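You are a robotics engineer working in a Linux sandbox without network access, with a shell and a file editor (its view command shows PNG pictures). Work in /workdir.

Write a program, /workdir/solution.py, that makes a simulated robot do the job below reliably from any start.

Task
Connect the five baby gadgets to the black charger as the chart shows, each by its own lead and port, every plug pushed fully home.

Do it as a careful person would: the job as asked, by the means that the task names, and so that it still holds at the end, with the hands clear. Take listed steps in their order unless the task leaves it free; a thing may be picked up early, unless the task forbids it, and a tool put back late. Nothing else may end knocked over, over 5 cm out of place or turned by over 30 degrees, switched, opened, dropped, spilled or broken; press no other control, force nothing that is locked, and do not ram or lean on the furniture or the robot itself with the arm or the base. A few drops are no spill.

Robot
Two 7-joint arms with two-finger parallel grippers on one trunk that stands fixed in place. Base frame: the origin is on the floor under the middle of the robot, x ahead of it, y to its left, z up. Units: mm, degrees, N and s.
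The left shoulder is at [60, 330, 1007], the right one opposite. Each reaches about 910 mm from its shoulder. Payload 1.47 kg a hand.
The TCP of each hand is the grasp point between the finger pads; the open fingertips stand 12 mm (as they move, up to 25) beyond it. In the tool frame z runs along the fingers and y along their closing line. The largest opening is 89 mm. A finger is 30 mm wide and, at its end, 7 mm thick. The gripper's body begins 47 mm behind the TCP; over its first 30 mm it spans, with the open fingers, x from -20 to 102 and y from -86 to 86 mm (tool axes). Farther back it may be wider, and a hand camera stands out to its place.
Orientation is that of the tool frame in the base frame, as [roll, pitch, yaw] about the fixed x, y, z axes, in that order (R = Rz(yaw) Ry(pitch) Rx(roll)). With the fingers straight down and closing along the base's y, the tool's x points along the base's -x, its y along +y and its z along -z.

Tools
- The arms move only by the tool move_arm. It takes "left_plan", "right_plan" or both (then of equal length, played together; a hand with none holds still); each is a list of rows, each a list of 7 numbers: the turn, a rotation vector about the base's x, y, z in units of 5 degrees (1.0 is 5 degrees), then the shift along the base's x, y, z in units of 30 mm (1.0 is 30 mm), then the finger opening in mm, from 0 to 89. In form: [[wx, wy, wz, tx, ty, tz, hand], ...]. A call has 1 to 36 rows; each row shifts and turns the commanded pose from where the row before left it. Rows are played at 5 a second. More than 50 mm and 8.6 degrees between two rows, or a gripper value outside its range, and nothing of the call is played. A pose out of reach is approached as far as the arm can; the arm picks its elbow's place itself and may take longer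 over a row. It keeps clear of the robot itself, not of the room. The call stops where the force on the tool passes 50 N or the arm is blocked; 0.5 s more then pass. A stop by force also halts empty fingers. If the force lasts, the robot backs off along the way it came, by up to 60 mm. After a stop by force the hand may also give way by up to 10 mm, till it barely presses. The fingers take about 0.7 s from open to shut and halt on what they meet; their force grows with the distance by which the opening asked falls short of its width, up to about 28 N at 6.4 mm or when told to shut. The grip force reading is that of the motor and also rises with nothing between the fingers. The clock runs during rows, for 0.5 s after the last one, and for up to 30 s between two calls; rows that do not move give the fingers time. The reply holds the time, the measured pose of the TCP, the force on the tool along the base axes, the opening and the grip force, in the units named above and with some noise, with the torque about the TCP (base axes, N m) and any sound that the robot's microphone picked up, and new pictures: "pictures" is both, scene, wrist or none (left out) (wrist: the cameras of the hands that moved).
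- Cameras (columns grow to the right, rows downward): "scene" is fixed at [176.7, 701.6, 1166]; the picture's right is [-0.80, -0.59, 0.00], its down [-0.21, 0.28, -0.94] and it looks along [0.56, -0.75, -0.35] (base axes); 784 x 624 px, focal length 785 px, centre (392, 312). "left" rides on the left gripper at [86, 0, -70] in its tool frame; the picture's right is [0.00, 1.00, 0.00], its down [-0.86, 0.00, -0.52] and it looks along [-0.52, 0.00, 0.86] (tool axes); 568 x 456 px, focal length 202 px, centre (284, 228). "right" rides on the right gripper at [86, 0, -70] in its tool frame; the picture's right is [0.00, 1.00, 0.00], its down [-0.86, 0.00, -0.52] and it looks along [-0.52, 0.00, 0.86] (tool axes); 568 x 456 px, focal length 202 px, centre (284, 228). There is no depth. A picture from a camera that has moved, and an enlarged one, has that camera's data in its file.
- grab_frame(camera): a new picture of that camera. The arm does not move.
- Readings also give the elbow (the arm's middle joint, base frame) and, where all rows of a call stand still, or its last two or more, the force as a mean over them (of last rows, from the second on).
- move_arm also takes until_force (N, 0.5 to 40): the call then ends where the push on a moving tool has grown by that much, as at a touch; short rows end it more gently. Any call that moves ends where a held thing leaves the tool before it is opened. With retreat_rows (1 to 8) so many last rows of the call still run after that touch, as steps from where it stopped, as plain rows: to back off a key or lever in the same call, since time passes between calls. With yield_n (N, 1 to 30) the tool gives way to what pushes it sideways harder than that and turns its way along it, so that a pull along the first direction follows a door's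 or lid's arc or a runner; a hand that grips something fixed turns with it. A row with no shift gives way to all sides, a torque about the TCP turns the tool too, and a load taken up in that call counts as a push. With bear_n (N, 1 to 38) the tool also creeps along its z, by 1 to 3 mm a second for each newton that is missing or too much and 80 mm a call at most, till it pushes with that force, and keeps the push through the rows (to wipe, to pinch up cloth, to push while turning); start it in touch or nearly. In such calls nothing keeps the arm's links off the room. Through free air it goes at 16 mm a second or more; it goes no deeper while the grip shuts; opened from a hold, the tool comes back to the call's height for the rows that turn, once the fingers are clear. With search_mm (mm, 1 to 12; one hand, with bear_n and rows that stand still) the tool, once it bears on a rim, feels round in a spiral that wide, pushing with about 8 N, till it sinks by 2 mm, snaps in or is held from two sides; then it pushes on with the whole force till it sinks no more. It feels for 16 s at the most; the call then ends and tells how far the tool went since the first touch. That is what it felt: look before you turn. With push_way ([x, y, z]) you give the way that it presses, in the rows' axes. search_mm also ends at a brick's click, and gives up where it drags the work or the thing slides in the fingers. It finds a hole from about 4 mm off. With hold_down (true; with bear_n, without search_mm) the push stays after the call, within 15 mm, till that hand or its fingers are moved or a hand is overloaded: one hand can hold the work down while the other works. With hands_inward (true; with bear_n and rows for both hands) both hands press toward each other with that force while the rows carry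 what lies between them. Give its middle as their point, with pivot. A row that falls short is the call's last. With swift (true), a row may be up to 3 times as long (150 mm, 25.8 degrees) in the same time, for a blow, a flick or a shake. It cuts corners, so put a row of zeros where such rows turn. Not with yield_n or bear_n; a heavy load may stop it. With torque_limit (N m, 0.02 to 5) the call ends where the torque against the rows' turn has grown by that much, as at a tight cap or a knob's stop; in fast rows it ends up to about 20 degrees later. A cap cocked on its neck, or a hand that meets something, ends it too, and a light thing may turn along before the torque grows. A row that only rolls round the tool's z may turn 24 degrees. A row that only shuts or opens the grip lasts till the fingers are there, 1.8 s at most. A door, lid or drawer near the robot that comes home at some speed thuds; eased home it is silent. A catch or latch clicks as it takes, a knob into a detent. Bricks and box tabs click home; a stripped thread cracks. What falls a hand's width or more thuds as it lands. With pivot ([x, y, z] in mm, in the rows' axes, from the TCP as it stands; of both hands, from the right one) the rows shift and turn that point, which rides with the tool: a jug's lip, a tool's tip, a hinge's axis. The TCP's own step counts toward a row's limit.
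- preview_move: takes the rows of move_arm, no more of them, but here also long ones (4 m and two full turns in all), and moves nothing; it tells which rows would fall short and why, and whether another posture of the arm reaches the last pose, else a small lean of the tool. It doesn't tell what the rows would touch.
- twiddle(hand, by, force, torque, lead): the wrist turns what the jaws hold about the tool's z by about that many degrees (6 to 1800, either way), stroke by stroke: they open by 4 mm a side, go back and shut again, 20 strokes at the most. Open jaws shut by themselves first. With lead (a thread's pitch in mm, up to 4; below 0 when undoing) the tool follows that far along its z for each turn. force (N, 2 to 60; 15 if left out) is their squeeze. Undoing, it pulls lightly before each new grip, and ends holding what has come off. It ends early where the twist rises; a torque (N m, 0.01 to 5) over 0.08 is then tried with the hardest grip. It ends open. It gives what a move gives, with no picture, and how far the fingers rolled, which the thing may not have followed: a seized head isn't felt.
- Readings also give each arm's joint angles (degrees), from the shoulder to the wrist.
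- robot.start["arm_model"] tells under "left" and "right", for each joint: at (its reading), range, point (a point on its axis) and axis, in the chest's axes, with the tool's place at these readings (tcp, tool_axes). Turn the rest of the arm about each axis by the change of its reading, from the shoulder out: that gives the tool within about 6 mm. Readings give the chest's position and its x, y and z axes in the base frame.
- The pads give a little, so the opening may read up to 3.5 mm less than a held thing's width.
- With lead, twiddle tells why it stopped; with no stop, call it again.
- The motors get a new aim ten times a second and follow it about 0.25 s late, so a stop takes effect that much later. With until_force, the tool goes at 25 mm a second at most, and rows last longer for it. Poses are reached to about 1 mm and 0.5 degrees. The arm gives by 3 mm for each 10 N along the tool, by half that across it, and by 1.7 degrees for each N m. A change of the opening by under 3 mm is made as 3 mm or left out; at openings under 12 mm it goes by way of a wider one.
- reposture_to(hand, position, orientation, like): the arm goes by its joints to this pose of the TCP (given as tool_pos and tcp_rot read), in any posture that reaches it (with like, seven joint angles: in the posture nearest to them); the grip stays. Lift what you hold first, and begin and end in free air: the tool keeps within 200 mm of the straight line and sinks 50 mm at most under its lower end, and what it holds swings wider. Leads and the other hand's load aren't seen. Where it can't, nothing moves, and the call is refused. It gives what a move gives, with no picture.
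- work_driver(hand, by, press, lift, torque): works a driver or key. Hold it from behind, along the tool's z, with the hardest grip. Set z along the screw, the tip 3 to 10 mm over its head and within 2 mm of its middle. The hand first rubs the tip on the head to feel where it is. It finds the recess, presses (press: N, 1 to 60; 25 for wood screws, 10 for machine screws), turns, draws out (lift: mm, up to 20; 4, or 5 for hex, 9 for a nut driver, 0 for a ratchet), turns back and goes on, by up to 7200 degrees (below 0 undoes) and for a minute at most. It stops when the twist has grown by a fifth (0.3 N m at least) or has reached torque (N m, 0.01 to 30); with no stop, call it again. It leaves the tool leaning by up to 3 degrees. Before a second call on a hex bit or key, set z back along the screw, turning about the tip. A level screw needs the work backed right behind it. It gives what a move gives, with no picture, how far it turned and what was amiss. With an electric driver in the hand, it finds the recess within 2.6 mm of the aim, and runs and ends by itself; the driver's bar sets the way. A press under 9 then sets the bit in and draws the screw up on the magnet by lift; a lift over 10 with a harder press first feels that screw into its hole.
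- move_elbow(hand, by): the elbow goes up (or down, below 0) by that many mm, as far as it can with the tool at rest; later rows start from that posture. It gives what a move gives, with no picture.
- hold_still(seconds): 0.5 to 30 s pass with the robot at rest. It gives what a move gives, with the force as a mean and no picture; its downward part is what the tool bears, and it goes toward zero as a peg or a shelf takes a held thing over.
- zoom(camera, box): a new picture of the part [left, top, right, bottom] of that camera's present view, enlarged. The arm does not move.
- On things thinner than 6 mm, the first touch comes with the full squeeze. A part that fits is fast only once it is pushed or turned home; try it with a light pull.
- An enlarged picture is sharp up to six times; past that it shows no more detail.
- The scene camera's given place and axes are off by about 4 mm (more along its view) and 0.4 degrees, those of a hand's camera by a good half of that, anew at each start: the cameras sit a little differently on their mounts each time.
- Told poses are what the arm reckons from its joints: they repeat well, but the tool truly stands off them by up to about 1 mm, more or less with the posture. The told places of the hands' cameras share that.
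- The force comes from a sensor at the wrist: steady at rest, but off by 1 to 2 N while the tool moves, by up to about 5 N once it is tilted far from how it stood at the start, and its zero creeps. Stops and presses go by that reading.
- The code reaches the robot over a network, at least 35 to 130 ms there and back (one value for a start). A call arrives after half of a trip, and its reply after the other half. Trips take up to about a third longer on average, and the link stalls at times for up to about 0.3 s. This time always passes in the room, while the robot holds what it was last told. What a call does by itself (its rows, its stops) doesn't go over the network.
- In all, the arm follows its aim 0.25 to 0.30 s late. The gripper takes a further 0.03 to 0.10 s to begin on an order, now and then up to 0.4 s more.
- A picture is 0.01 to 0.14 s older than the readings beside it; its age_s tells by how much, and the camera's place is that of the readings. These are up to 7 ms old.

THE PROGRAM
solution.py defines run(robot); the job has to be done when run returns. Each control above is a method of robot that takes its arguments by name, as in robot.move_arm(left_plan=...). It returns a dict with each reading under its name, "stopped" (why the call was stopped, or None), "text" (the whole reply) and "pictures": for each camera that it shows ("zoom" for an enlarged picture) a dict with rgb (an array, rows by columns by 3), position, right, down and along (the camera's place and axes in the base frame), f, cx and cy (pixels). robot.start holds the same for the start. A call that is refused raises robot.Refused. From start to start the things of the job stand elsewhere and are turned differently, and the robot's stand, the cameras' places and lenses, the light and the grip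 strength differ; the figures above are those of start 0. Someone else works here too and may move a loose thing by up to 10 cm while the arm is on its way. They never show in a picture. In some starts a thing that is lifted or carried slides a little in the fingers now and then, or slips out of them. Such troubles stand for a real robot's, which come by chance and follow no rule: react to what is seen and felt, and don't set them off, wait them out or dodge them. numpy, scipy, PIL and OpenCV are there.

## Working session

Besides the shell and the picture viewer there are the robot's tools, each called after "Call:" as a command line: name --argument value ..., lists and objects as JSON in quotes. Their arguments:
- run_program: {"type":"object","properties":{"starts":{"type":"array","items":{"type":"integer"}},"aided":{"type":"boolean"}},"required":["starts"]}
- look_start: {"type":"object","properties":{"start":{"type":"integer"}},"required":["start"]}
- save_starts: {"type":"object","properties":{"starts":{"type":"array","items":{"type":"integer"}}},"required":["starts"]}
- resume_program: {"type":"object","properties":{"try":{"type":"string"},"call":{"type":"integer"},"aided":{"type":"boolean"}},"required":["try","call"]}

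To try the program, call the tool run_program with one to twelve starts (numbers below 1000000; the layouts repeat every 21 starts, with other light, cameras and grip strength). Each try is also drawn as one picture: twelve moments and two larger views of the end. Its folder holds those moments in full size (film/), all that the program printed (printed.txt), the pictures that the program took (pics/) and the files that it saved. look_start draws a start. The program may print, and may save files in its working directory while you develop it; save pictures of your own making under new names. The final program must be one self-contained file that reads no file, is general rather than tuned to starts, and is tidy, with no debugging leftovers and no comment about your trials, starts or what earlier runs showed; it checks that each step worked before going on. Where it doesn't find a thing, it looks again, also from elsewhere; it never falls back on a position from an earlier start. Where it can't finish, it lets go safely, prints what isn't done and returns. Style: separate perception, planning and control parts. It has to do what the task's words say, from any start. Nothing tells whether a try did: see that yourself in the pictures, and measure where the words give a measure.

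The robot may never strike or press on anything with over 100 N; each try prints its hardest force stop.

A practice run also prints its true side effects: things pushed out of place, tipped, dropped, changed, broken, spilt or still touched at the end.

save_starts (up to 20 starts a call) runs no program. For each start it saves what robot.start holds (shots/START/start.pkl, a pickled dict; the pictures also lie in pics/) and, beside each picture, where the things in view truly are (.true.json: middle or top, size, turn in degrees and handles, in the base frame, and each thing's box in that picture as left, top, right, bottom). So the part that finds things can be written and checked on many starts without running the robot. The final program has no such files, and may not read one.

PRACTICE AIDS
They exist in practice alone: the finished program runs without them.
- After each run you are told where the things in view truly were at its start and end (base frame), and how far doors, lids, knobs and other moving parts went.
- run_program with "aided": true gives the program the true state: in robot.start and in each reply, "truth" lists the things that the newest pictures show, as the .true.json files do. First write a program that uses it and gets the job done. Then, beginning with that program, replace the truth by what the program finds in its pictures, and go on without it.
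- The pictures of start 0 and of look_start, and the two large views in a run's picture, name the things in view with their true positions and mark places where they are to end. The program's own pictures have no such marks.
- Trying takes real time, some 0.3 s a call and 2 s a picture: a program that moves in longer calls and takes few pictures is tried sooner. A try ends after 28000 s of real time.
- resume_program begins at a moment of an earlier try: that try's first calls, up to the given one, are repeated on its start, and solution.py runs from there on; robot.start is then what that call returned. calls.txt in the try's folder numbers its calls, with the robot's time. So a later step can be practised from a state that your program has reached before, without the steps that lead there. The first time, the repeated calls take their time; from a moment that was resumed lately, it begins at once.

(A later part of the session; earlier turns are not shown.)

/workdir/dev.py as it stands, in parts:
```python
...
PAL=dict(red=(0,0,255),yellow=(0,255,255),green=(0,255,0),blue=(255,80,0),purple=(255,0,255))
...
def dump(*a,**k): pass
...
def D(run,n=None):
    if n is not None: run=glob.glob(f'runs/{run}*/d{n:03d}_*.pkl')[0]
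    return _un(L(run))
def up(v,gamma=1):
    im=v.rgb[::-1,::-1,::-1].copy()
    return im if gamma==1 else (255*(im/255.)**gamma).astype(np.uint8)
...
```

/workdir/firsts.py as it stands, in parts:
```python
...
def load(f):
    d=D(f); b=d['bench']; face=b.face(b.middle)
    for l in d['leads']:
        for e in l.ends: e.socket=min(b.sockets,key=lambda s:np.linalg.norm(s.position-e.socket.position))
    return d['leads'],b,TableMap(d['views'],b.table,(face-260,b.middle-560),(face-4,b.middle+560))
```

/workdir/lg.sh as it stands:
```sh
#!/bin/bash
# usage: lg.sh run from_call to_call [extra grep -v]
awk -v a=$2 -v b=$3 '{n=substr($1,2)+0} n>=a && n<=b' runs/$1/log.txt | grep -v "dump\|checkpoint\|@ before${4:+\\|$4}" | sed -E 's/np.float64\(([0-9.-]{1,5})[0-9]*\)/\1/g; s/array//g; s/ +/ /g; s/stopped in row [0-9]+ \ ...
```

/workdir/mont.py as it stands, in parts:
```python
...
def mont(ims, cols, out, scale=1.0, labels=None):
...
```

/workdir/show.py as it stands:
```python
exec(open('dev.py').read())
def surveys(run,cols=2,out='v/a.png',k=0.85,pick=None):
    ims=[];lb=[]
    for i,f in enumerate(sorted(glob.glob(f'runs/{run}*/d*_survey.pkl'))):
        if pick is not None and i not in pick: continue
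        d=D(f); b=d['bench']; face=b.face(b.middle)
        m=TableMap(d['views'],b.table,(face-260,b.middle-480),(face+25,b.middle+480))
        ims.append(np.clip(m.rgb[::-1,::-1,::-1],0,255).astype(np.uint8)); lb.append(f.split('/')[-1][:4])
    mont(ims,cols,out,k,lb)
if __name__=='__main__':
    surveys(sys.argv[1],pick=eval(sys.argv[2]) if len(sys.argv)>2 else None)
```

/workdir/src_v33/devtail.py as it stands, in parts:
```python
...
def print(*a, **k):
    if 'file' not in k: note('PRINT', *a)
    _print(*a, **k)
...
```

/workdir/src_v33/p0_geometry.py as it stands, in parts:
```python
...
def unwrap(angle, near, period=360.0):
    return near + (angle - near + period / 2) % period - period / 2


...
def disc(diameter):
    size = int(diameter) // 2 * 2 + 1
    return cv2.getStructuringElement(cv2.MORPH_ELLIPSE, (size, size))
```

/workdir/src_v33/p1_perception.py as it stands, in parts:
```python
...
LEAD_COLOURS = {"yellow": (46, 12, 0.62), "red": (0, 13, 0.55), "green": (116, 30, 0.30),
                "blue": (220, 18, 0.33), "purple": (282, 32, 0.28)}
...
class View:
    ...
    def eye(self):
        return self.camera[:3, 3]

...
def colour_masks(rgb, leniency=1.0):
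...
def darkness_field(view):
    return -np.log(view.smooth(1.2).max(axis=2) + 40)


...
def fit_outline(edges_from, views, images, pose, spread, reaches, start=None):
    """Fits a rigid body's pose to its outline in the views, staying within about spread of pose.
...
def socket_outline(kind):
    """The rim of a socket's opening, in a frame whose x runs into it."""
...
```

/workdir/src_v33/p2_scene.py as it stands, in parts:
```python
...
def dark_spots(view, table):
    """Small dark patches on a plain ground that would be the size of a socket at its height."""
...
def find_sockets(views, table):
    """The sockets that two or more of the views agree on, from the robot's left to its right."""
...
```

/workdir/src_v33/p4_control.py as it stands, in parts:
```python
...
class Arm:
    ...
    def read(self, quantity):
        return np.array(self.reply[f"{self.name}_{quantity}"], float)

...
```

```bash
cd /workdir && cat > x4.py <<'E'
exec(open('dev.py').read())
LOOSE={"yellow": (50, 18, 0.56), "red": (0, 15, 0.5), "green": (116, 35, 0.25), "blue": (215, 30, 0.2), "purple": (292, 45, 0.18)}
def hsv(rgb): return cv2.cvtColor(rgb.astype(np.float32)/255,cv2.COLOR_RGB2HSV)
tops={c:[] for c in LOOSE}; bg=np.zeros((72,50))
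for B in ('028','021','018'):
  for f,rgb,src,homes in pickle.load(open(f'/tmp/maps/{B}.pkl','rb'))[::2]:
    rgb=rgb.astype(np.float32)/100; H=hsv(rgb); anym=np.zeros(rgb.shape[:2],bool)
    for c,(mid,w,s) in LOOSE.items():
        m=(np.abs(unwrap(H[...,0],mid)-mid)<w)&(H[...,1]>s)&(H[...,1]*H[...,2]>0.2*s)
        _,lab,st,_=cv2.connectedComponentsWithStats(m.astype(np.uint8))
        strong=colour_masks(rgb)[c]
        keep=np.bincount(lab[strong],minlength=len(st))>100; keep[0]=False
        m=keep[lab]; anym|=m
        core=cv2.erode(m.astype(np.uint8),disc(11)); core[-30:]=0
        n,lab,st,_=cv2.connectedComponentsWithStats(core)
        for k in range(1,n):
            if 15<st[k,4]<400:
                h=H[lab==k]; tops[c].append((np.median(unwrap(h[:,0],mid)),np.median(h[:,1]),np.median(h[:,2])))
    far=(cv2.dilate(anym.astype(np.uint8),disc(15))==0)&(H[...,2]>0.12); far[-8:]=False
    bg+=np.histogram2d(H[far][:,0],H[far][:,1],bins=(72,50),range=((0,360),(0,1)))[0]
for c,t in tops.items():
    t=np.array(t); print(c,len(t),'hue',np.percentile(t[:,0],[0,.5,2,50,98,99.5,100]),'sat',np.percentile(t[:,1],[0,.5,2,10,50]),'val',np.percentile(t[:,2],[0,2,50,100]))
pickle.dump((tops,bg),open('/tmp/stat.pkl','wb'))
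im=np.clip(np.log10(bg+1)/7*255,0,255).astype(np.uint8).T[::-1]
im=cv2.cvtColor(cv2.resize(im,(1440,800),interpolation=0),cv2.COLOR_GRAY2BGR)
for c,t in tops.items():
    for h,s,v in t: cv2.circle(im,(int(h%360*4),int(800-s*800)),2,PAL[c],-1)
    mid,w,s=LEAD_COLOURS[c]
    for o in (0,360): cv2.rectangle(im,(int((mid+o-w)*4),0),(int((mid+o+w)*4),int(800-800*s)),PAL[c],1)
for h in range(0,360,20): cv2.putText(im,str(h),(h*4,795),0,0.45,(0,200,255),1)
for s in range(1,10): cv2.putText(im,str(s/10),(700,800-80*s),0,0.45,(0,200,255),1)
cv2.imwrite('v/a.png',im)
E
python x4.py
```

```text
yellow 205 hue [32.59 32.78 33.07 47.13 58.81 59.45 59.67] sat [0.57 0.57 0.58 0.65 0.79] val [0.44 0.5  0.78 0.96]
red 281 hue [ 3.16  3.33  3.46  5.04  9.41 11.37 14.18] sat [0.56 0.57 0.62 0.66 0.74] val [0.53 0.65 0.72 0.86]
green 424 hue [ 93.84  93.99  97.36 114.65 121.91 125.81 126.35] sat [0.38 0.41 0.42 0.46 0.53] val [0.42 0.5  0.6  0.76]
blue 289 hue [198.56 202.04 205.79 217.53 222.34 223.17 224.14] sat [0.29 0.36 0.38 0.45 0.57] val [0.41 0.48 0.65 0.88]
purple 489 hue [274.63 275.53 276.34 286.8  315.12 319.09 322.1 ] sat [0.29 0.38 0.4  0.42 0.49] val [0.42 0.53 0.62 0.78]
```

View /workdir/v/a.png

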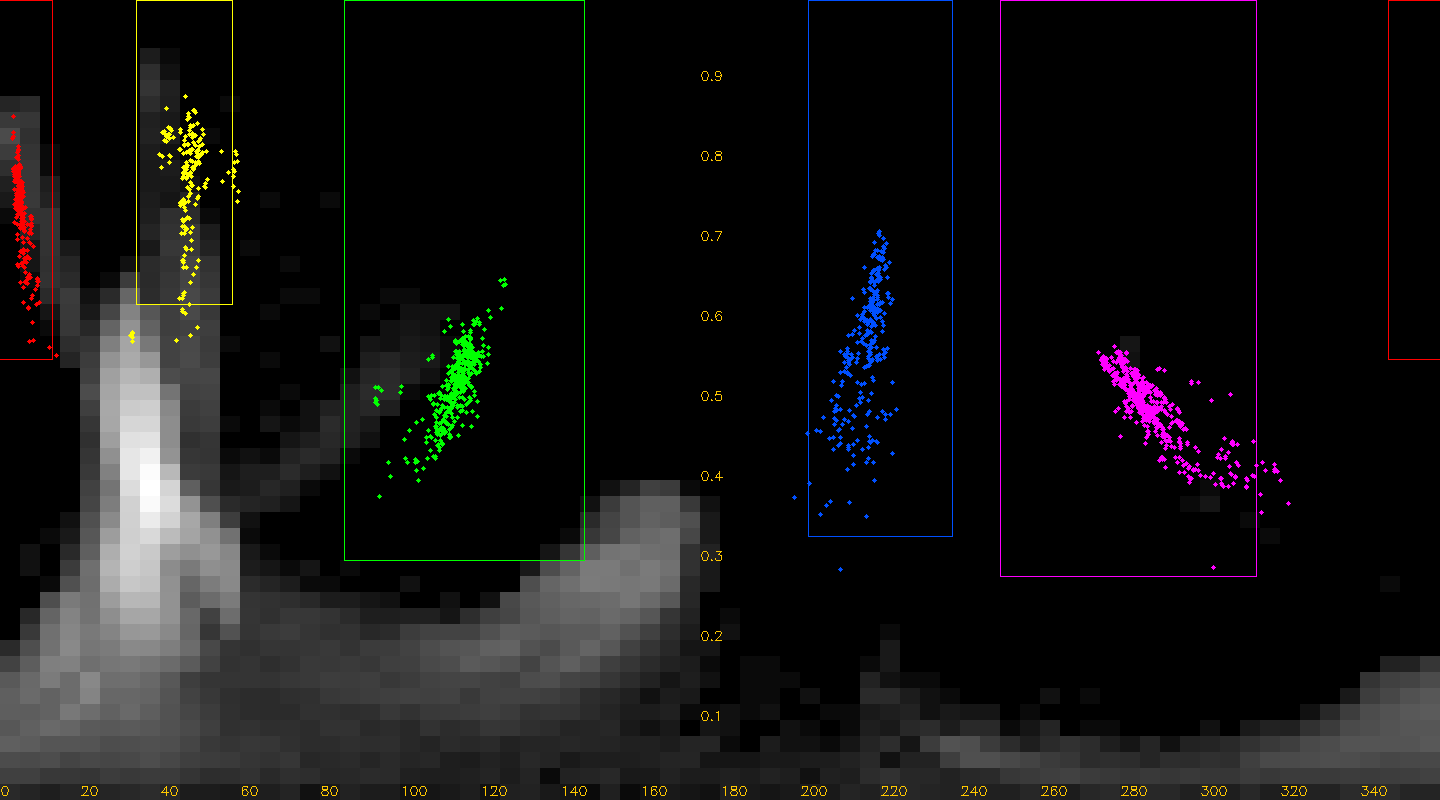

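```bash
cd /workdir && ./lg.sh 028_start217 395 660 "adv\|fits\|held\|socket\|aim\|push\|touch"; grep -n "dump" runs/028_start217/log.txt | awk '{n=substr($1,index($1,"[")+1)+0; if(n>=395) printf "%s:%s%s ", n,$(NF-1),$NF}'; echo; ./lg.sh 028_start218 130 185 "adv\|fits\|socket\|aim\|push"; ./lg.sh 028_start250 93 152 ""
```

```text
[396 482s] preview left hand would fall short: row 11 (row 11: the arm is stretched; short by 32.0 mm and 0.0 degrees; no clear posture reaches the last pose from here; it does with the tool turned by [0.0, -30.0, 0.0] degrees abo
[398 483s] preview right hand would fall short: row 15 (row 15: joint 7 at its end (1 is at the shoulder); short by 45.0 mm and 0.0 degrees; another posture of the arm reaches the last pose)
[399 483s] preview right hand would fall short: row 3, 4, 5, 6, 7, 8 (row 3: joint 7 at its end (1 is at the shoulder); short by 95.0 mm and 24.0 degrees; another posture of the arm reaches the last pose)
[400 483s] pick large purple plug left 0.0 MOVE
[411 497s] lay down [665. -60. 745.5 0. 0. 0. ]
[424 515s] survey lp[663, -40, 38]22 sp[630, -429, -77]14
[424 515s] order [0.9] p:l0.9/s1.1
[424 515s] options Dp0.79
[425 515s] pick Drag purple right [615.9 -385.5] [45 -20] [619.3 -390.7 764.2 -256.2 0. 0. ]
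[432 532s] took 3.1
[444 544s] survey lp[655, -34, 53]19 sp[674, -450, -76]13
[444 544s] order [1.9] p:l1.9/s2.0
[444 544s] options Dp1.51
[445 544s] pick Drag purple right [646.9 -352.5] [45 -20] [650. -357.1 764.2 -244.5 0. 0. ]
[452 558s] took 3.6
[464 570s] survey lp[647, -41, 66]17 sp[712, -462, -64]14
[464 570s] order [1.7] p:l1.7/s3.1
[464 570s] options
[466 573s] preview right hand would fall short: row 9 (row 9: joint 7 at its end (1 is at the shoulder); short by 42.0 mm and 0.0 degrees; another posture of the arm reaches the last pose)
[467 573s] preview right hand would fall short: row 10, 11, 12, 13, 14 (row 10: joint 7 at its end (1 is at the shoulder); short by 7.0 mm and 14.0 degrees; another posture of the arm reaches the last pose)
[469 574s] preview left hand would fall short: row 10 (row 10: the arm is stretched; short by 31.0 mm and 0.0 degrees; no clear posture reaches the last pose from here; it does with the tool turned by [0.0, -30.0, 0.0] degrees abo
[470 574s] pick large purple plug right -360.0 MOVE
[481 589s] lay down [665. -70. 745.5 -360. 0. 0. ]
[494 604s] survey lp[665, -44, 47]20 sp[706, -447, -64]14
[494 604s] order [1.2] p:l1.2/s2.3
[494 604s] options
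[496 606s] pick large purple plug right 0.0 
[498 620s] short right [659.6 -50.6 875.8 46.9 7. 0. ] [-0.5 -3. 2.4 0.1 -0.2 -0.1] None [0.1 0.3 0.8] [-19.2 65.8 77.1 76.9 -64.4 77.2 -173.3]
[501 621s] PRINT purple lead: another lead lies on it
[508 626s] survey lp[667, -47, 43]14 sp[707, -448, -63]14
[508 626s] order [1.9] p:l1.9/s3.0
[508 626s] options Dp1.93
[509 626s] pick large purple plug right 0.0 
[513 632s] PRINT purple lead: another lead lies on it
[520 636s] survey lp[662, -49, -113]18 sp[707, -447, -63]14
[520 636s] order [2.6] p:l2.6/s3.7
[520 636s] options Dp1.91
[521 636s] pick Drag purple right [615.9 -288.5] [-60 -200] [619.8 -292.4 764.2 -239. 0. 0. ]
[528 653s] took 3.6
[540 674s] survey lp[718, -538, 2]20 sp[595, -235, 60]18
[540 674s] order [3.8] p:l3.8/s3.8
[540 674s] options Dp1.99
[541 674s] pick Drag purple right [563.9 -319.5] [0 140] [564.6 -325.1 764.2 -280.4 0. 0. ]
[548 687s] took 3.6
[560 703s] survey lp[594, -92, 70]20 sp[682, -502, -61]14
[560 703s] order [2.4] p:l2.4/s3.4
[560 703s] options Dp1.45
[562 707s] pick Drag purple right [565.9 -175.5] [0 100] [566.7 -180.8 764.2 -277.9 0. 0. ]
[569 718s] took 3.6
[581 733s] survey lp[593, 5, 63]18 sp[644, -419, -71]14
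[581 733s] order [0.] p:l0.0/s0.0
[581 733s] options
[582 733s] pick small purple plug right 0.0 
[618 777s] survey lp[590, 0, 69]18
[618 777s] order [0.] p:l0.0
[618 777s] options
[620 779s] preview left hand would fall short: row 9 (row 9: the arm is stretched; short by 31.0 mm and 0.0 degrees; no clear posture reaches the last pose from here; it does with the tool turned by [0.0, -30.0, 0.0] degrees about
[622 781s] preview right hand would fall short: row 14 (row 14: joint 7 at its end (1 is at the shoulder); short by 42.0 mm and 0.0 degrees; another posture of the arm reaches the last pose)
[623 781s] preview right hand would fall short: row 3, 4, 5, 6 (row 3: joint 7 at its end (1 is at the shoulder); short by 49.0 mm and 10.0 degrees; another posture of the arm reaches the last pose)
[624 781s] pick large purple plug left 0.0 MOVE
[635 796s] lay down [585. -10. 745.5 0. 0. 0. ]
[644 811s] HEARD ['heard: thud']
[648 811s] survey lp[603, -25, 24]22
[648 811s] order [0.8] p:l0.8
[648 811s] options
[650 813s] pick large purple plug right 0.0 
404:42lying 410:43held 424:44survey 444:45survey 464:46survey 474:47lying 480:48held 494:49survey 501:50lying 508:51survey 513:52lying 520:53survey 540:54survey 560:55survey 581:56survey 587:57lying 593:58held 599:59held 618:60survey 628:61lying 634:62held 648:63survey 654:64lying 660:65held 666:66held 688:67survey 
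[130 211s] survey ly[514, 151, -93]20 sy[515, 445, 93]14 lb[559, 25, -94]17 sb[583, 449, 88]13 lg[619, 134, 84]18 sg[581, -287, -94]14 lr[625, -64, 86]18 sr[610, -359, -93]14 lp[524, 110, 88]18 sp[525, -331, -90]13
[130 211s] order [1.1] r:l0.7/s0.9 g:l0.1/s0.0 y:l0.2/s0.8 b:l0.0/s0.3 p:l0.6/s0.1
[130 211s] options Lg1.20 Lp1.35
[132 218s] pick large red plug left 0.0 
[140 234s] touch True 0.09 -0.12 [-0.7 0.1 0.5] ([621.6, -72.2, 768. , 86.8, 7. , -4. ]), opening=23.41, cost=7.337, over_cord=np.True_)
[143 237s] held 17.9 was [5.3 -0. -28.5 -0. -8.3 0. ] is [5.6 -0. -28.3 -0. -8.1 0.4] 0.75
[144 240s] lay down [573.5 -31.9 746.4 0. 0. 0. ]
[157 256s] survey ly[514, 151, -94]20 sy[515, 445, 92]15 lb[559, 25, -93]17 sb[583, 450, 88]13 lg[619, 134, 85]18 sg[579, -287, -90]13 lr[564, -11, 37]22 sr[597, -251, -50]15 lp[524, 111, 89]18 sp[525, -331, -90]13
[157 256s] order [2.5] r:l2.1/s2.5 g:l0.1/s0.0 y:l0.2/s0.8 b:l0.0/s0.4 p:l0.6/s0.1 r>g r>p
[157 256s] options Lr2.35 Dr2.82
[157 256s] pick Hoist red both [563.7 -11.4 596.7 -250.9] [562. -26.2 547.8 -297.5] -3 30.0
[157 256s] PRINT red lead: there is no place to take hold
[162 262s] survey ly[514, 151, -91]18 sy[515, 445, 92]14 lb[560, 28, -86]17 sb[583, 449, 86]14 lg[619, 133, 85]19 sg[580, -287, -91]14 lr[566, -9, 44]22 sr[597, -251, -50]14 lp[524, 110, 92]18 sp[525, -331, -90]13
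[162 262s] order [3.2] r:l2.8/s3.2 g:l0.1/s0.0 y:l0.2/s0.8 b:l0.0/s0.4 p:l0.6/s0.1 r>g r>p
[162 262s] options Lr3.16 Dr3.05
[163 262s] pick Drag red right [556.7 -208.8] [60 -40] [561.6 -211.9 765.1 -227. 0. 0. ]
[168 277s] touch True 2.68 0.5 [-1.1 0.3 0.6] ([560.7, -212.4, 765.1, -228.3, 0. , 0. ]), opening=16.0, cost=1.802, over_cord=np.False_)
[170 280s] took 3.2
[182 294s] survey ly[514, 151, -91]18 sy[515, 445, 92]15 lb[560, 28, -88]17 sb[583, 450, 87]13 lg[619, 131, 86]18 sg[577, -289, -91]14 lr[565, -25, 75]18 sr[637, -293, -48]14 lp[524, 110, 92]18 sp[525, -331, -91]14
[182 294s] order [1.9] r:l1.5/s2.1 g:l0.1/s0.0 y:l0.2/s0.8 b:l0.0/s0.4 p:l0.6/s0.1 r>g
[182 294s] options Lp2.09
[184 301s] pick large red plug left 0.0 
[94 139s] survey ly[640, 16, -72]19 sy[549, 294, 107]14 lb[602, -220, -90]17 sb[607, 202, 88]14 lg[557, 11, 86]17 sg[536, -409, -92]14 lr[649, -72, 79]18 sr[592, -360, -103]14 lp[528, 84, 86]17 sp[508, -358, -95]14
[94 139s] order [2.9] b:l1.6/s0.9 y:l1.0/s1.2 r:l0.7/s1.2 g:l0.1/s0.6 p:l0.2/s0.1 b>y
[94 139s] options Dr3.04
[95 139s] pick small blue plug left 0.0 
[98 153s] fits 0.79 s0 [606.2, 202.8, 747.5, 86.6, -0.2, 0.3] 0.62 s1 [606.2, 201.8, 747.9, 90.7, -0.2, 8.8]
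[100 155s] fits 0.80 s0 [606.3, 203.6, 746.2, 86.7, -2.4, 0.4] 0.54 s1 [606.3, 199.6, 750.7, 84.0, 1.2, -10.2]
[103 160s] touch True -0.43 0.5 [-0.1 0.1 0. ] ([605.7, 193.3, 767.3, 86.7, 12. , 0. ]), opening=26.0, cost=0.0, over_cord=np.False_)
[106 162s] held 14.1 was [5. -0. -22.8 0. -14.3 0. ] is [4.9 0. -22.9 -0. -14.4 0.1] 0.96
[112 175s] held 14.1 was [4.9 0. -22.9 -0. -14.4 0. ] is [4.9 0. -22.9 -0. -14.7 0. ] 1.0
[112 175s] socket 21 [0. -4.8 -1.6] 0.64
[112 175s] PRINT socket missed
[112 175s] lay down [594.5 316.6 746. 0. 0. 0. ]
[130 202s] sockets ('r', [689.4, 316.7, 776.4]) ('f', [688.8, 201.6, 776.7]) ('p', [687.7, 107.7, 777.0]) ('p', [687.7, 69.9, 777.2]) ('p', [687.6, 32.2, 777.3]) ('p', [686.3, -5.8, 778.7]) ('p', [688.0, -43.7, 777.2]) ('r', [688.
[133 210s] seat [687.6 32.2 777.3] [665.3 32.7 788.7 0.1 24.6 -0.2] [-2.4 0.5 0.2]
[145 221s] sockets ('r', [689.9, 317.0, 775.9]) ('f', [689.0, 201.7, 776.6]) ('p', [687.6, 107.7, 777.5]) ('p', [687.6, 69.9, 777.7]) ('p', [687.5, 32.2, 777.8]) ('p', [686.8, -5.7, 778.6]) ('p', [687.9, -43.6, 777.4]) ('r', [687.
[150 224s] survey ly[640, 16, -73]19 sy[549, 294, 107]15 lb[583, -30, -78]17 sb[581, 353, 40]15 lg[557, 12, 85]18 sg[535, -409, -93]14 lr[649, -72, 80]18 sr[592, -360, -103]14 lp[528, 84, 86]18 sp[507, -357, -95]14
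[150 224s] order [1.4] y:l0.4/s0.4 b:l0.4/s0.1 r:l0.7/s1.2 g:l0.1/s0.6 p:l0.2/s0.1
[150 224s] options Ly1.63 Dy1.66 Dr1.45
[152 232s] pick large yellow plug right 0.0 
```

```bash
cd /workdir && python - <<'E'
exec(open('show.py').read().split("if __name__")[0])
surveys('028_start217',pick=range(9,20))
E
```

```text
(no output)
```

View /workdir/v/a.png

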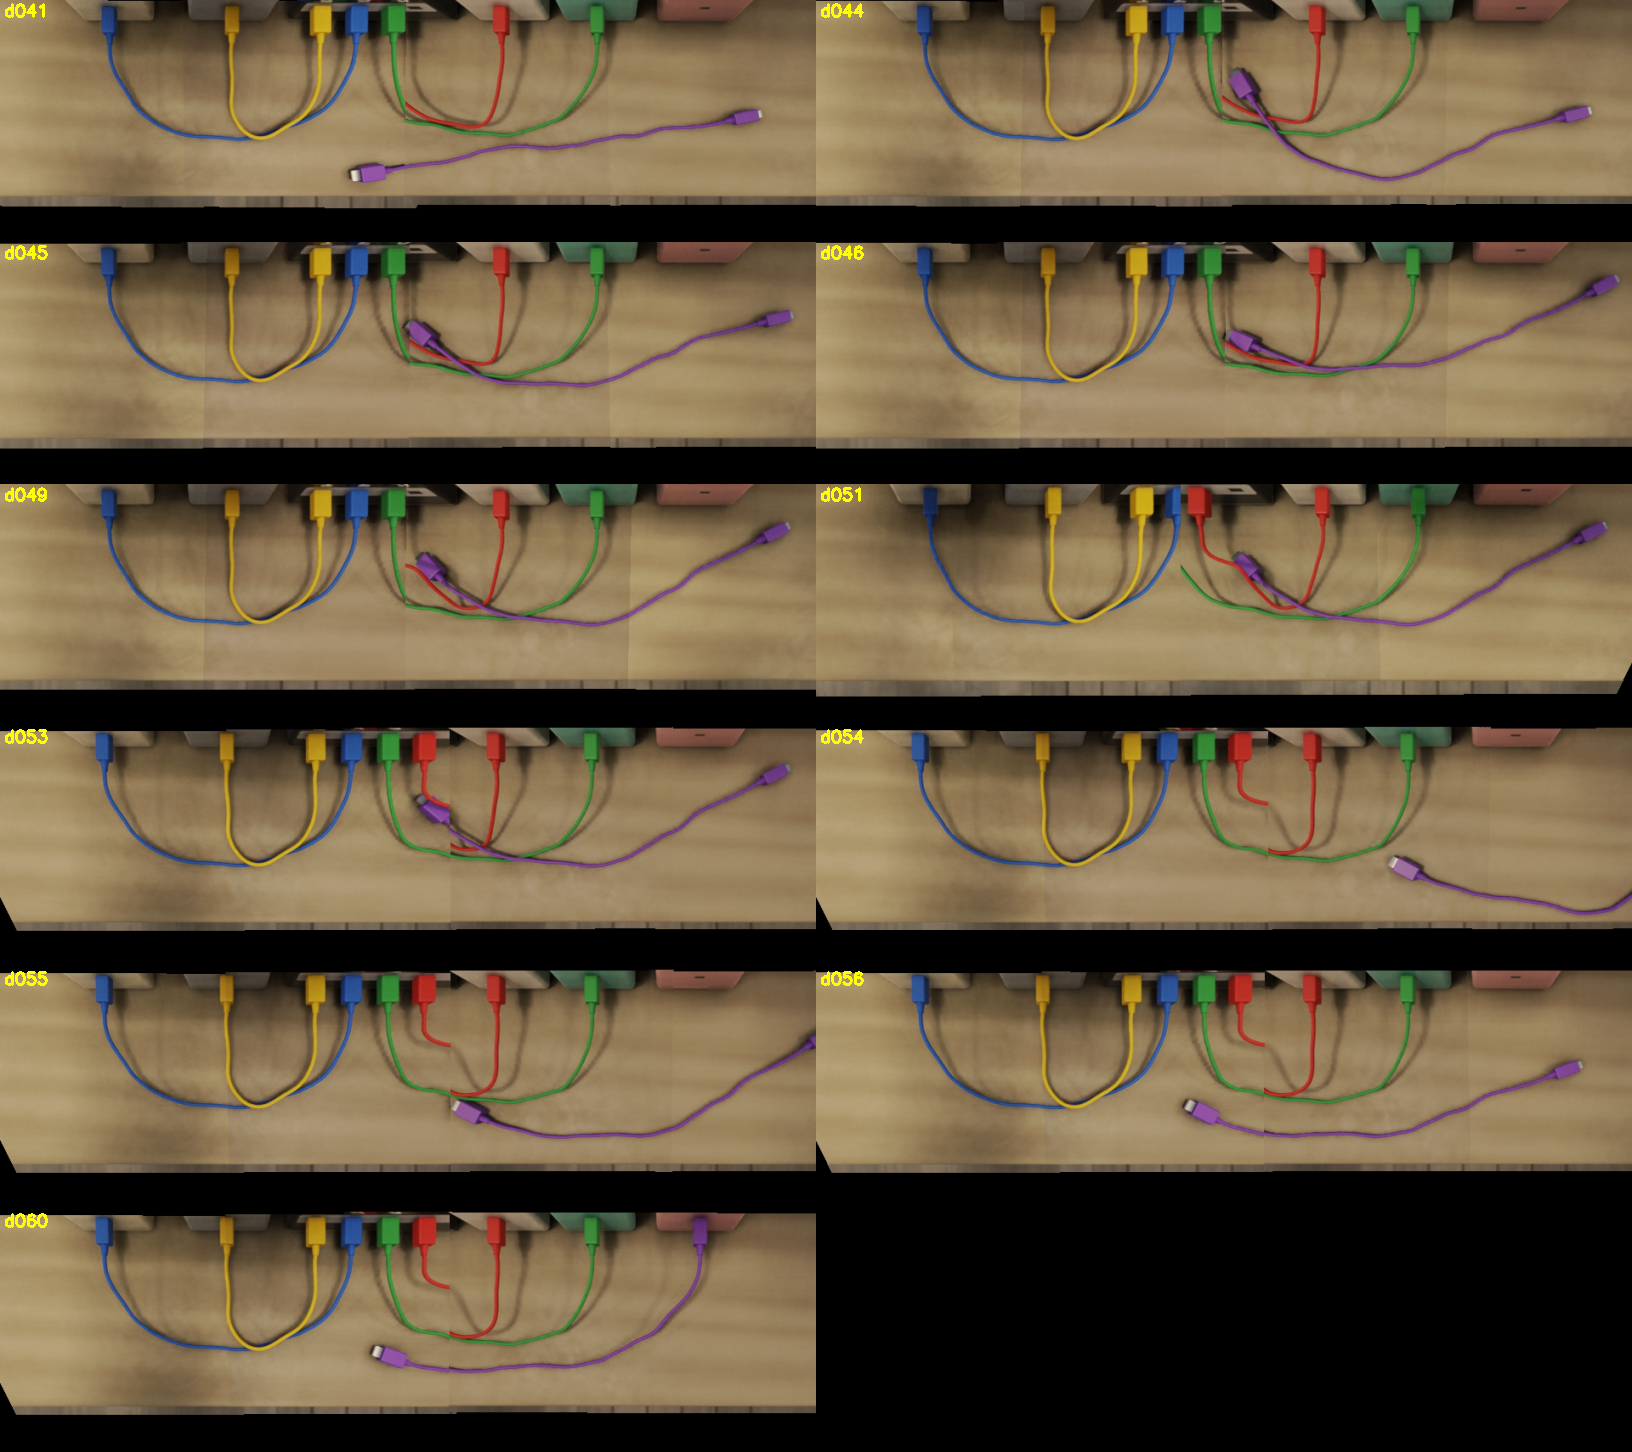

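```bash
cd /workdir && grep -l HEARD runs/02[18]*/log.txt | while read f; do echo $f; grep HEARD $f; done; sed -n '626,652p' runs/028_start217/calls.txt | cut -c1-200; ./lg.sh 028_start217 624 648; grep -n "dump" runs/028_start250/log.txt | head -14 | tr '\n' ' '
```

```text
runs/028_start217/log.txt
[644 811s]   HEARD ['heard: thud']
626 784.7 s zoom
627 786.2 s move_arm
628 786.2 s zoom
629 788.5 s move_arm
630 789.3 s move_arm
631 791.7 s move_arm
632 792.6 s move_arm
633 794.0 s move_arm
634 794.1 s zoom
635 796.1 s move_arm
636 798.0 s move_arm
637 800.8 s move_arm
638 802.7 s move_arm
639 803.5 s move_arm
640 805.1 s move_arm
641 806.3 s move_arm
642 807.5 s move_arm
643 808.8 s move_arm
644 810.6 s move_arm
645 810.6 s zoom
646 810.7 s zoom
647 810.8 s zoom
648 810.8 s zoom
649 813.4 s move_arm
650 813.5 s preview_move
651 816.3 s move_arm
652 816.3 s zoom
[624 781s] pick large purple plug left 0.0 MOVE
[626 785s] fits 0.87 l0 [591.7, 4.0, 745.6, 69.9, -0.4, -0.5] 0.44 l1 [588.2, 1.4, 748.0, 70.1, -0.6, -2.6]
[628 786s] fits 0.87 l0 [591.5, 3.9, 745.6, 69.8, -1.5, -0.2] 0.41 l1 [590.5, 2.0, 745.8, 84.9, -5.8, 5.9]
[631 792s] touch True 1.31 1.24 [-0.1 -0.2 1.4] ([588.6, -3.9, 765.8, 69.8, 7. , 0. ]), opening=30.0, cost=0.0, over_cord=np.False_)
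[634 794s] held 17.9 was [4.7 0. -23.1 0. -8.8 -0. ] is [5. -0. -22.7 -0. -8.3 0.2] 0.98
[635 796s] lay down [585. -10. 745.5 0. 0. 0. ]
[644 811s] HEARD ['heard: thud']
[648 811s] survey lp[603, -25, 24]22
[648 811s] order [0.8] p:l0.8
[648 811s] options
5:[4 5s]     dump 1 cal 8:[5 5s]     dump 2 cal 11:[16 12s]     dump 3 row 19:[48 64s]     dump 4 row 20:[51 68s]     dump 5 chart 24:[58 78s]     dump 6 survey 33:[79 124s]     dump 7 lifted 35:[94 139s]     dump 8 survey 42:[100 155s]     dump 9 lying 45:[106 162s]     dump 10 held 47:[112 175s]     dump 11 held 53:[130 202s]     dump 12 row 56:[145 221s]     dump 13 row 57:[150 224s]     dump 14 survey 
```

```bash
cd /workdir && cat > x1.py <<'E'
exec(open('dev.py').read())
ims=[];lb=[]
d=D('028_start250',11); v=d['view']; ims.append(up(v)); lb.append('250/11')
d=D('028_start217',63)
for v in d['views'][1:3]: ims.append(up(v)); lb.append('217/63')
d=D('028_start217',64)
for v in d['views']: ims.append(up(v)); lb.append('217/64')
d=D('028_start217',62); ims.append(up(d['view'])); lb.append('217/62')
mont(ims,3,'v/a.png',0.9,lb)
E
python x1.py; ls runs/028_start217/film
```

```text
00_0s.png
01_42s.png
02_65s.png
03_104s.png
04_153s.png
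05_217s.png
06_272s.png
07_374s.png
08_517s.png
09_674s.png
10_748s.png
11_853s.png
```

View /workdir/v/a.png

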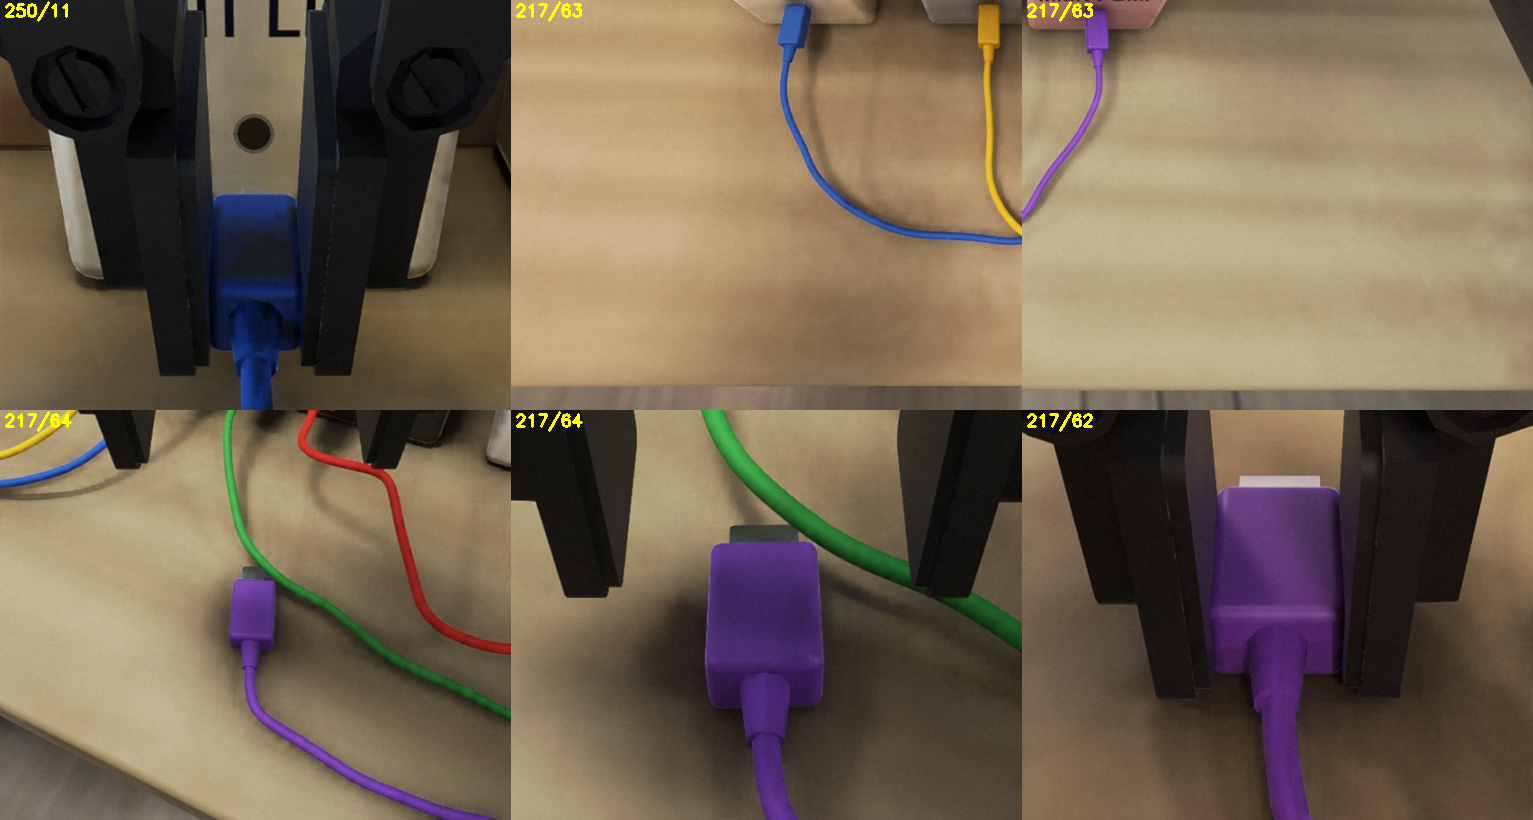

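```bash
cd /workdir && grep "sockets" runs/028_start250/log.txt | cut -c1-330; grep "seat " runs/028_start250/log.txt | cut -c1-200; head -1 runs/028_start250/states.txt | cut -c1-1500 | tail -c 1000;  grep -h "  socket" runs/02[18]*/log.txt | awk '{print $4, $NF}' | sort -k2 -n | head -20 | tr '\n' ';'
```

```text
[16 12s] sockets ('r', [681.0, 316.1, 776.7]) ('f', [688.0, 201.8, 776.6]) ('p', [686.9, 108.3, 777.2]) ('p', [686.6, 70.4, 777.4]) ('p', [686.5, 32.6, 777.5]) ('p', [686.8, -5.2, 777.3]) ('p', [687.3, -43.2, 776.9]) ('r', [688.1, -132.8, 776.8]) ('f', [688.1, -241.9, 776.9]) ('f', [665.2, -347.8, 777.5])
[48 64s] sockets ('f', [689.5, 316.6, 776.8]) ('f', [688.6, 201.4, 777.2]) ('p', [687.4, 107.6, 778.2]) ('p', [687.4, 69.9, 778.3]) ('p', [687.2, 32.2, 778.3]) ('p', [687.7, -5.3, 777.7]) ('p', [688.1, -43.3, 777.4]) ('r', [688.4, -132.6, 777.2]) ('f', [689.1, -241.5, 777.0]) ('f', [689.1, -351.5, 777.3])
[130 202s] sockets ('r', [689.4, 316.7, 776.4]) ('f', [688.8, 201.6, 776.7]) ('p', [687.7, 107.7, 777.0]) ('p', [687.7, 69.9, 777.2]) ('p', [687.6, 32.2, 777.3]) ('p', [686.3, -5.8, 778.7]) ('p', [688.0, -43.7, 777.2]) ('r', [688.1, -132.9, 777.3]) ('f', [689.2, -241.7, 776.7]) ('f', [689.0, -352.0, 777.2])
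[145 221s] sockets ('r', [689.9, 317.0, 775.9]) ('f', [689.0, 201.7, 776.6]) ('p', [687.6, 107.7, 777.5]) ('p', [687.6, 69.9, 777.7]) ('p', [687.5, 32.2, 777.8]) ('p', [686.8, -5.7, 778.6]) ('p', [687.9, -43.6, 777.4]) ('r', [687.8, -132.8, 777.6]) ('f', [688.9, -241.6, 777.1]) ('f', [689.1, -351.6, 777.1])
[19 20s]   seat [686.5  32.6 777.5] [665.2  32.2 788.6   0.1  24.5   0.2] [-1.8 -0.6  0.3]
[22 26s]   seat [688.  201.8 776.6] [664.8 201.4 789.9  -0.   25.3  -0.3] [-2.6  0.5  1.1]
[25 32s]   seat [681.  316.1 776.7] [665.4 315.6 790.1  -0.   24.4   0.2] [-3.   0.   1.1]
[30 41s]   seat [ 688.1 -132.8  776.8] [ 665.1 -131.1  789.2    0.1   24.8    0. ] [-3.1 -0.3  2.2]
[33 47s]   seat [ 688.1 -241.9  776.9] [ 665.1 -242.3  789.7    0.1   24.7   -0.2] [-2.  -0.3  2. ]
[36 54s]   seat [ 665.2 -347.8  777.5] [ 665.3 -347.1  789.7    0.    24.7    0.1] [-1.9 -0.4  1.7]
[133 210s]   seat [687.6  32.2 777.3] [665.3  32.7 788.7   0.1  24.6  -0.2] [-2.4  0.5  0.2]
2587605195e-05, -0.001992347107418292, 0.9999980141380246, 3.88487239260292], [0.0, 0.0, 0.0, 1.0]]}, 'table': 740.0473574015418, 'sockets': [([689.5408043030311, 316.61401947924276, 776.7791156495796], 'flat'), ([688.6394954293329, 201.39823684579432, 777.1886717791025], 'flat'), ([687.4442268090427, 107.6003361746973, 778.2069807390734], 'port'), ([687.3680701061144, 69.92687055968273, 778.2670135609395], 'port'), ([687.1717519207851, 32.231881101388325, 778.2747291663596], 'port'), ([687.6578953979975, -5.326387445440454, 777.6930602133947], 'port'), ([688.1368305233254, -43.32627925513063, 777.355936048214], 'port'), ([688.3845787768132, -132.64401922380597, 777.2372203785778], 'round'), ([689.1213522390643, -241.47163448976866, 776.9998534872817], 'flat'), ([689.086721331531, -351.50910727177836, 777.287700844967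], 'flat')], 'leads': [('yellow', 250.0, [('large', 2, False), ('small', 1, False)]), ('blue', 250.0, [('large', 3, False), ('small', 0, False)]), ('green', 250.0, [('lar
21 0.64;21 0.82;21 0.83;21 0.84;21 0.84;21 0.85;1 0.86;1 0.86;1 0.87;1 0.87;1 0.87;1 0.88;1 0.89;1 0.89;1 0.89;1 0.89;1 0.89;1 0.89;1 0.89;1 0.9;
```

```bash
cd /workdir && diff -rq src src_v33; cat > x3.py <<'E'
exec(open('dev.py').read())
rows=[]
for f in sorted(glob.glob(f'runs/{sys.argv[1]}*/d*_row.pkl')):
    d=D(f); views,table=d['views'],d['table']
    spots=[(view,*s) for view in views for s in dark_spots(view,table)]
    for k in find_sockets(views,table):
        g=[s for s in spots if np.linalg.norm(s[2]-k.position)<10]
        g.sort(key=lambda s:abs(s[0].eye[1]-k.position[1]))
        fit=[]
        for kind in ('round','flat','port'):
            vs=[s[0] for s in g]
            p,u=fit_outline(socket_outline(kind),vs,[darkness_field(v) for v in vs],(*k.position,0,0,0),(1,1,1,.05,.05,.05),(2,1.2,0.8))
            fit.append(u)
        rows.append((f,k.kind,k.position,[(s[3],s[4]) for s in g],fit))
pickle.dump(rows,open(f'/tmp/rows{sys.argv[1]}.pkl','wb'))
E
python x3.py 028 & python x3.py 021; wait; python - <<'E'
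import pickle,numpy as np
np.set_printoptions(precision=2,suppress=True,linewidth=200)
R=pickle.load(open('/tmp/rows028.pkl','rb'))+pickle.load(open('/tmp/rows021.pkl','rb'))
for kind in ('round','flat','port'):
    r=[x for x in R if x[1]==kind]
    a=np.array([x[3][0][0]/x[3][0][1] for x in r]); m=np.array([np.median([w/h for w,h in x[3]]) for x in r]); w=np.array([x[3][0][0] for x in r]); wm=np.array([np.median([w for w,h in x[3]]) for x in r])
    F=np.array([x[4] for x in r]); q=[0,2,10,50,90,98,100]
    print(kind,len(r),'\n aspect',np.percentile(a,q),'\n med',np.percentile(m,q),'\n wide',np.percentile(w,q),'\n wmed',np.percentile(wm,q),'\n fits',np.median(F,axis=0),np.bincount(F.argmax(1),minlength=3), 'margin',np.percentile(np.sort(F,1)[:,2]-np.sort(F,1)[:,1],q))
for x in R:
    if ('round','flat','port')[np.argmax(x[4])]!=x[1]: print(x[0],x[1],x[2],np.array(x[3]).ravel(),np.array(x[4]))
E
```

```text
Traceback (most recent call last):
  File "/workdir/x3.py", line 12, in <module>
    p,u=fit_outline(socket_outline(kind),vs,[darkness_field(v) for v in vs],(*k.position,0,0,0),(1,1,1,.05,.05,.05),(2,1.2,0.8))
        ~~~~~~~~~~~^^^^^^^^^^^^^^^^^^^^^^^^^^^^^^^^^^^^^^^^^^^^^^^^^^^^^^^^^^^^^^^^^^^^^^^^^^^^^^^^^^^^^^^^^^^^^^^^^^^^^^^^^^^^^
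  File "src/p1_perception.py", line 132, in fit_outline
    weights = np.concatenate([match[-1] for match in matches])
ValueError: need at least one array to concatenate
Traceback (most recent call last):
  File "<stdin>", line 3, in <module>
FileNotFoundError: [Errno 2] No such file or directory: '/tmp/rows021.pkl'
```

```bash
cd /workdir && sed -i 's/^        fit=\[\]/        fit=[]\n        if not g: print("nogroup",f,k.position,k.kind); continue/' x3.py && python x3.py 021; cat > x5.py <<'E'
import pickle,numpy as np
np.set_printoptions(precision=2,suppress=True,linewidth=200)
R=pickle.load(open('/tmp/rows028.pkl','rb'))+pickle.load(open('/tmp/rows021.pkl','rb'))
for kind in ('round','flat','port'):
    r=[x for x in R if x[1]==kind]
    a=np.array([x[3][0][0]/x[3][0][1] for x in r]); m=np.array([np.median([w/h for w,h in x[3]]) for x in r]); w=np.array([x[3][0][0] for x in r]); wm=np.array([np.median([w for w,h in x[3]]) for x in r])
    F=np.array([x[4] for x in r]); q=[0,2,10,50,90,98,100]
    print(kind,len(r),'\n aspect',np.percentile(a,q),'\n med',np.percentile(m,q),'\n wide',np.percentile(w,q),'\n wmed',np.percentile(wm,q),'\n fits',np.median(F,axis=0),np.bincount(F.argmax(1),minlength=3), 'margin',np.percentile(np.sort(F,1)[:,2]-np.sort(F,1)[:,1],q))
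for x in R:
    if ('round','flat','port')[np.argmax(x[4])]!=x[1]: print(x[0],x[1],x[2],np.array(x[3]).ravel(),np.array(x[4]))
E
python x5.py
```

```text
nogroup runs/021_start77/d004_row.pkl [726.98 181.04 774.64] round
round 108 
 aspect [1.   1.1  1.22 1.43 1.5  1.6  1.6 ] 
 med [1.   1.16 1.29 1.43 1.57 1.67 1.73] 
 wide [ 5.7   6.09  6.2   6.81  7.62 13.49 14.31] 
 wmed [ 5.86  6.21  6.5   6.89  7.57 13.32 14.59] 
 fits [0.78 0.56 0.41] [105   2   1] margin [0.   0.01 0.1  0.21 0.3  0.34 0.37]
flat 173 
 aspect [1.67 1.67 2.84 3.5  4.33 4.67 5.5 ] 
 med [1.55 1.64 3.   3.5  4.33 4.67 5.5 ] 
 wide [ 6.68  6.92  8.87  9.59  9.99 10.33 10.76] 
 wmed [ 6.83  7.12  8.9   9.63 10.24 10.53 10.75] 
 fits [0.59 0.9  0.45] [  8 165   0] margin [0.04 0.16 0.22 0.31 0.36 0.38 0.39]
port 280 
 aspect [1.7  2.43 2.71 3.17 3.6  3.8  3.8 ] 
 med [1.62 2.51 2.86 3.17 3.6  3.8  3.83] 
 wide [12.81 12.99 13.3  13.7  14.2  14.53 14.88] 
 wmed [11.97 13.18 13.53 14.09 14.57 14.92 15.07] 
 fits [0.64 0.61 0.83] [  3   1 276] margin [0.01 0.06 0.1  0.18 0.24 0.27 0.3 ]
runs/028_start204/d003_row.pkl flat [669.32 -38.   778.19] [6.68 4.01 7.44 4.74 8.04 4.69] [0.67 0.51 0.32]
runs/028_start204/d004_row.pkl port [713.03 159.32 779.68] [14.53  8.55 11.71  4.18] [0.37 0.42 0.26]
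runs/028_start218/d003_row.pkl flat [663.62 312.25 777.29] [6.82 4.09 6.84 4.11] [0.81 0.6  0.4 ]
runs/028_start225/d003_row.pkl flat [669.05 -38.75 776.89] [6.95 4.17 7.05 4.94 7.64 4.86] [0.79 0.54 0.38]
runs/028_start225/d004_row.pkl round [723.19 179.96 773.23] [14.07  9.67 12.44  8.89] [0.35 0.26 0.45]
runs/028_start245/d003_row.pkl flat [665.81 -29.05 777.11] [6.92 4.15 7.66 4.18 7.59 4.83] [0.78 0.55 0.37]
runs/028_start245/d004_row.pkl port [726.81 159.6  777.3 ] [14.88  8.75 14.81  9.59] [0.43 0.22 0.41]
runs/028_start250/d004_row.pkl flat [689.54 316.61 776.78] [7.33 4.4  7.35 5.14] [0.83 0.52 0.43]
runs/028_start76/d003_row.pkl flat [674.48 323.92 777.23] [6.92 4.15 6.91 4.15] [0.78 0.58 0.44]
runs/028_start76/d005_row.pkl round [733.73 100.94 774.17] [11.29  8.07 15.62  8.22] [0.32 0.43 0.41]
runs/021_start73/d003_row.pkl flat [668.15 318.03 777.09] [6.83 4.1  7.53 4.79] [0.77 0.54 0.42]
runs/021_start77/d004_row.pkl port [720.   160.12 781.09] [14.53  7.69  9.41  5.13] [0.44 0.35 0.37]
runs/021_start77/d005_row.pkl port [730.82  65.84 778.16] [14.17  6.67 14.1   9.96] [0.41 0.34 0.34]
runs/021_start79/d004_row.pkl round [682.05 311.11 777.03] [6.39 4.   6.38 4.79 7.2  4.  ] [0.65 0.66 0.42]
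runs/021_start82/d003_row.pkl flat [680.86 316.49 777.57] [7.08 4.25 7.06 4.94] [0.87 0.53 0.43]
```

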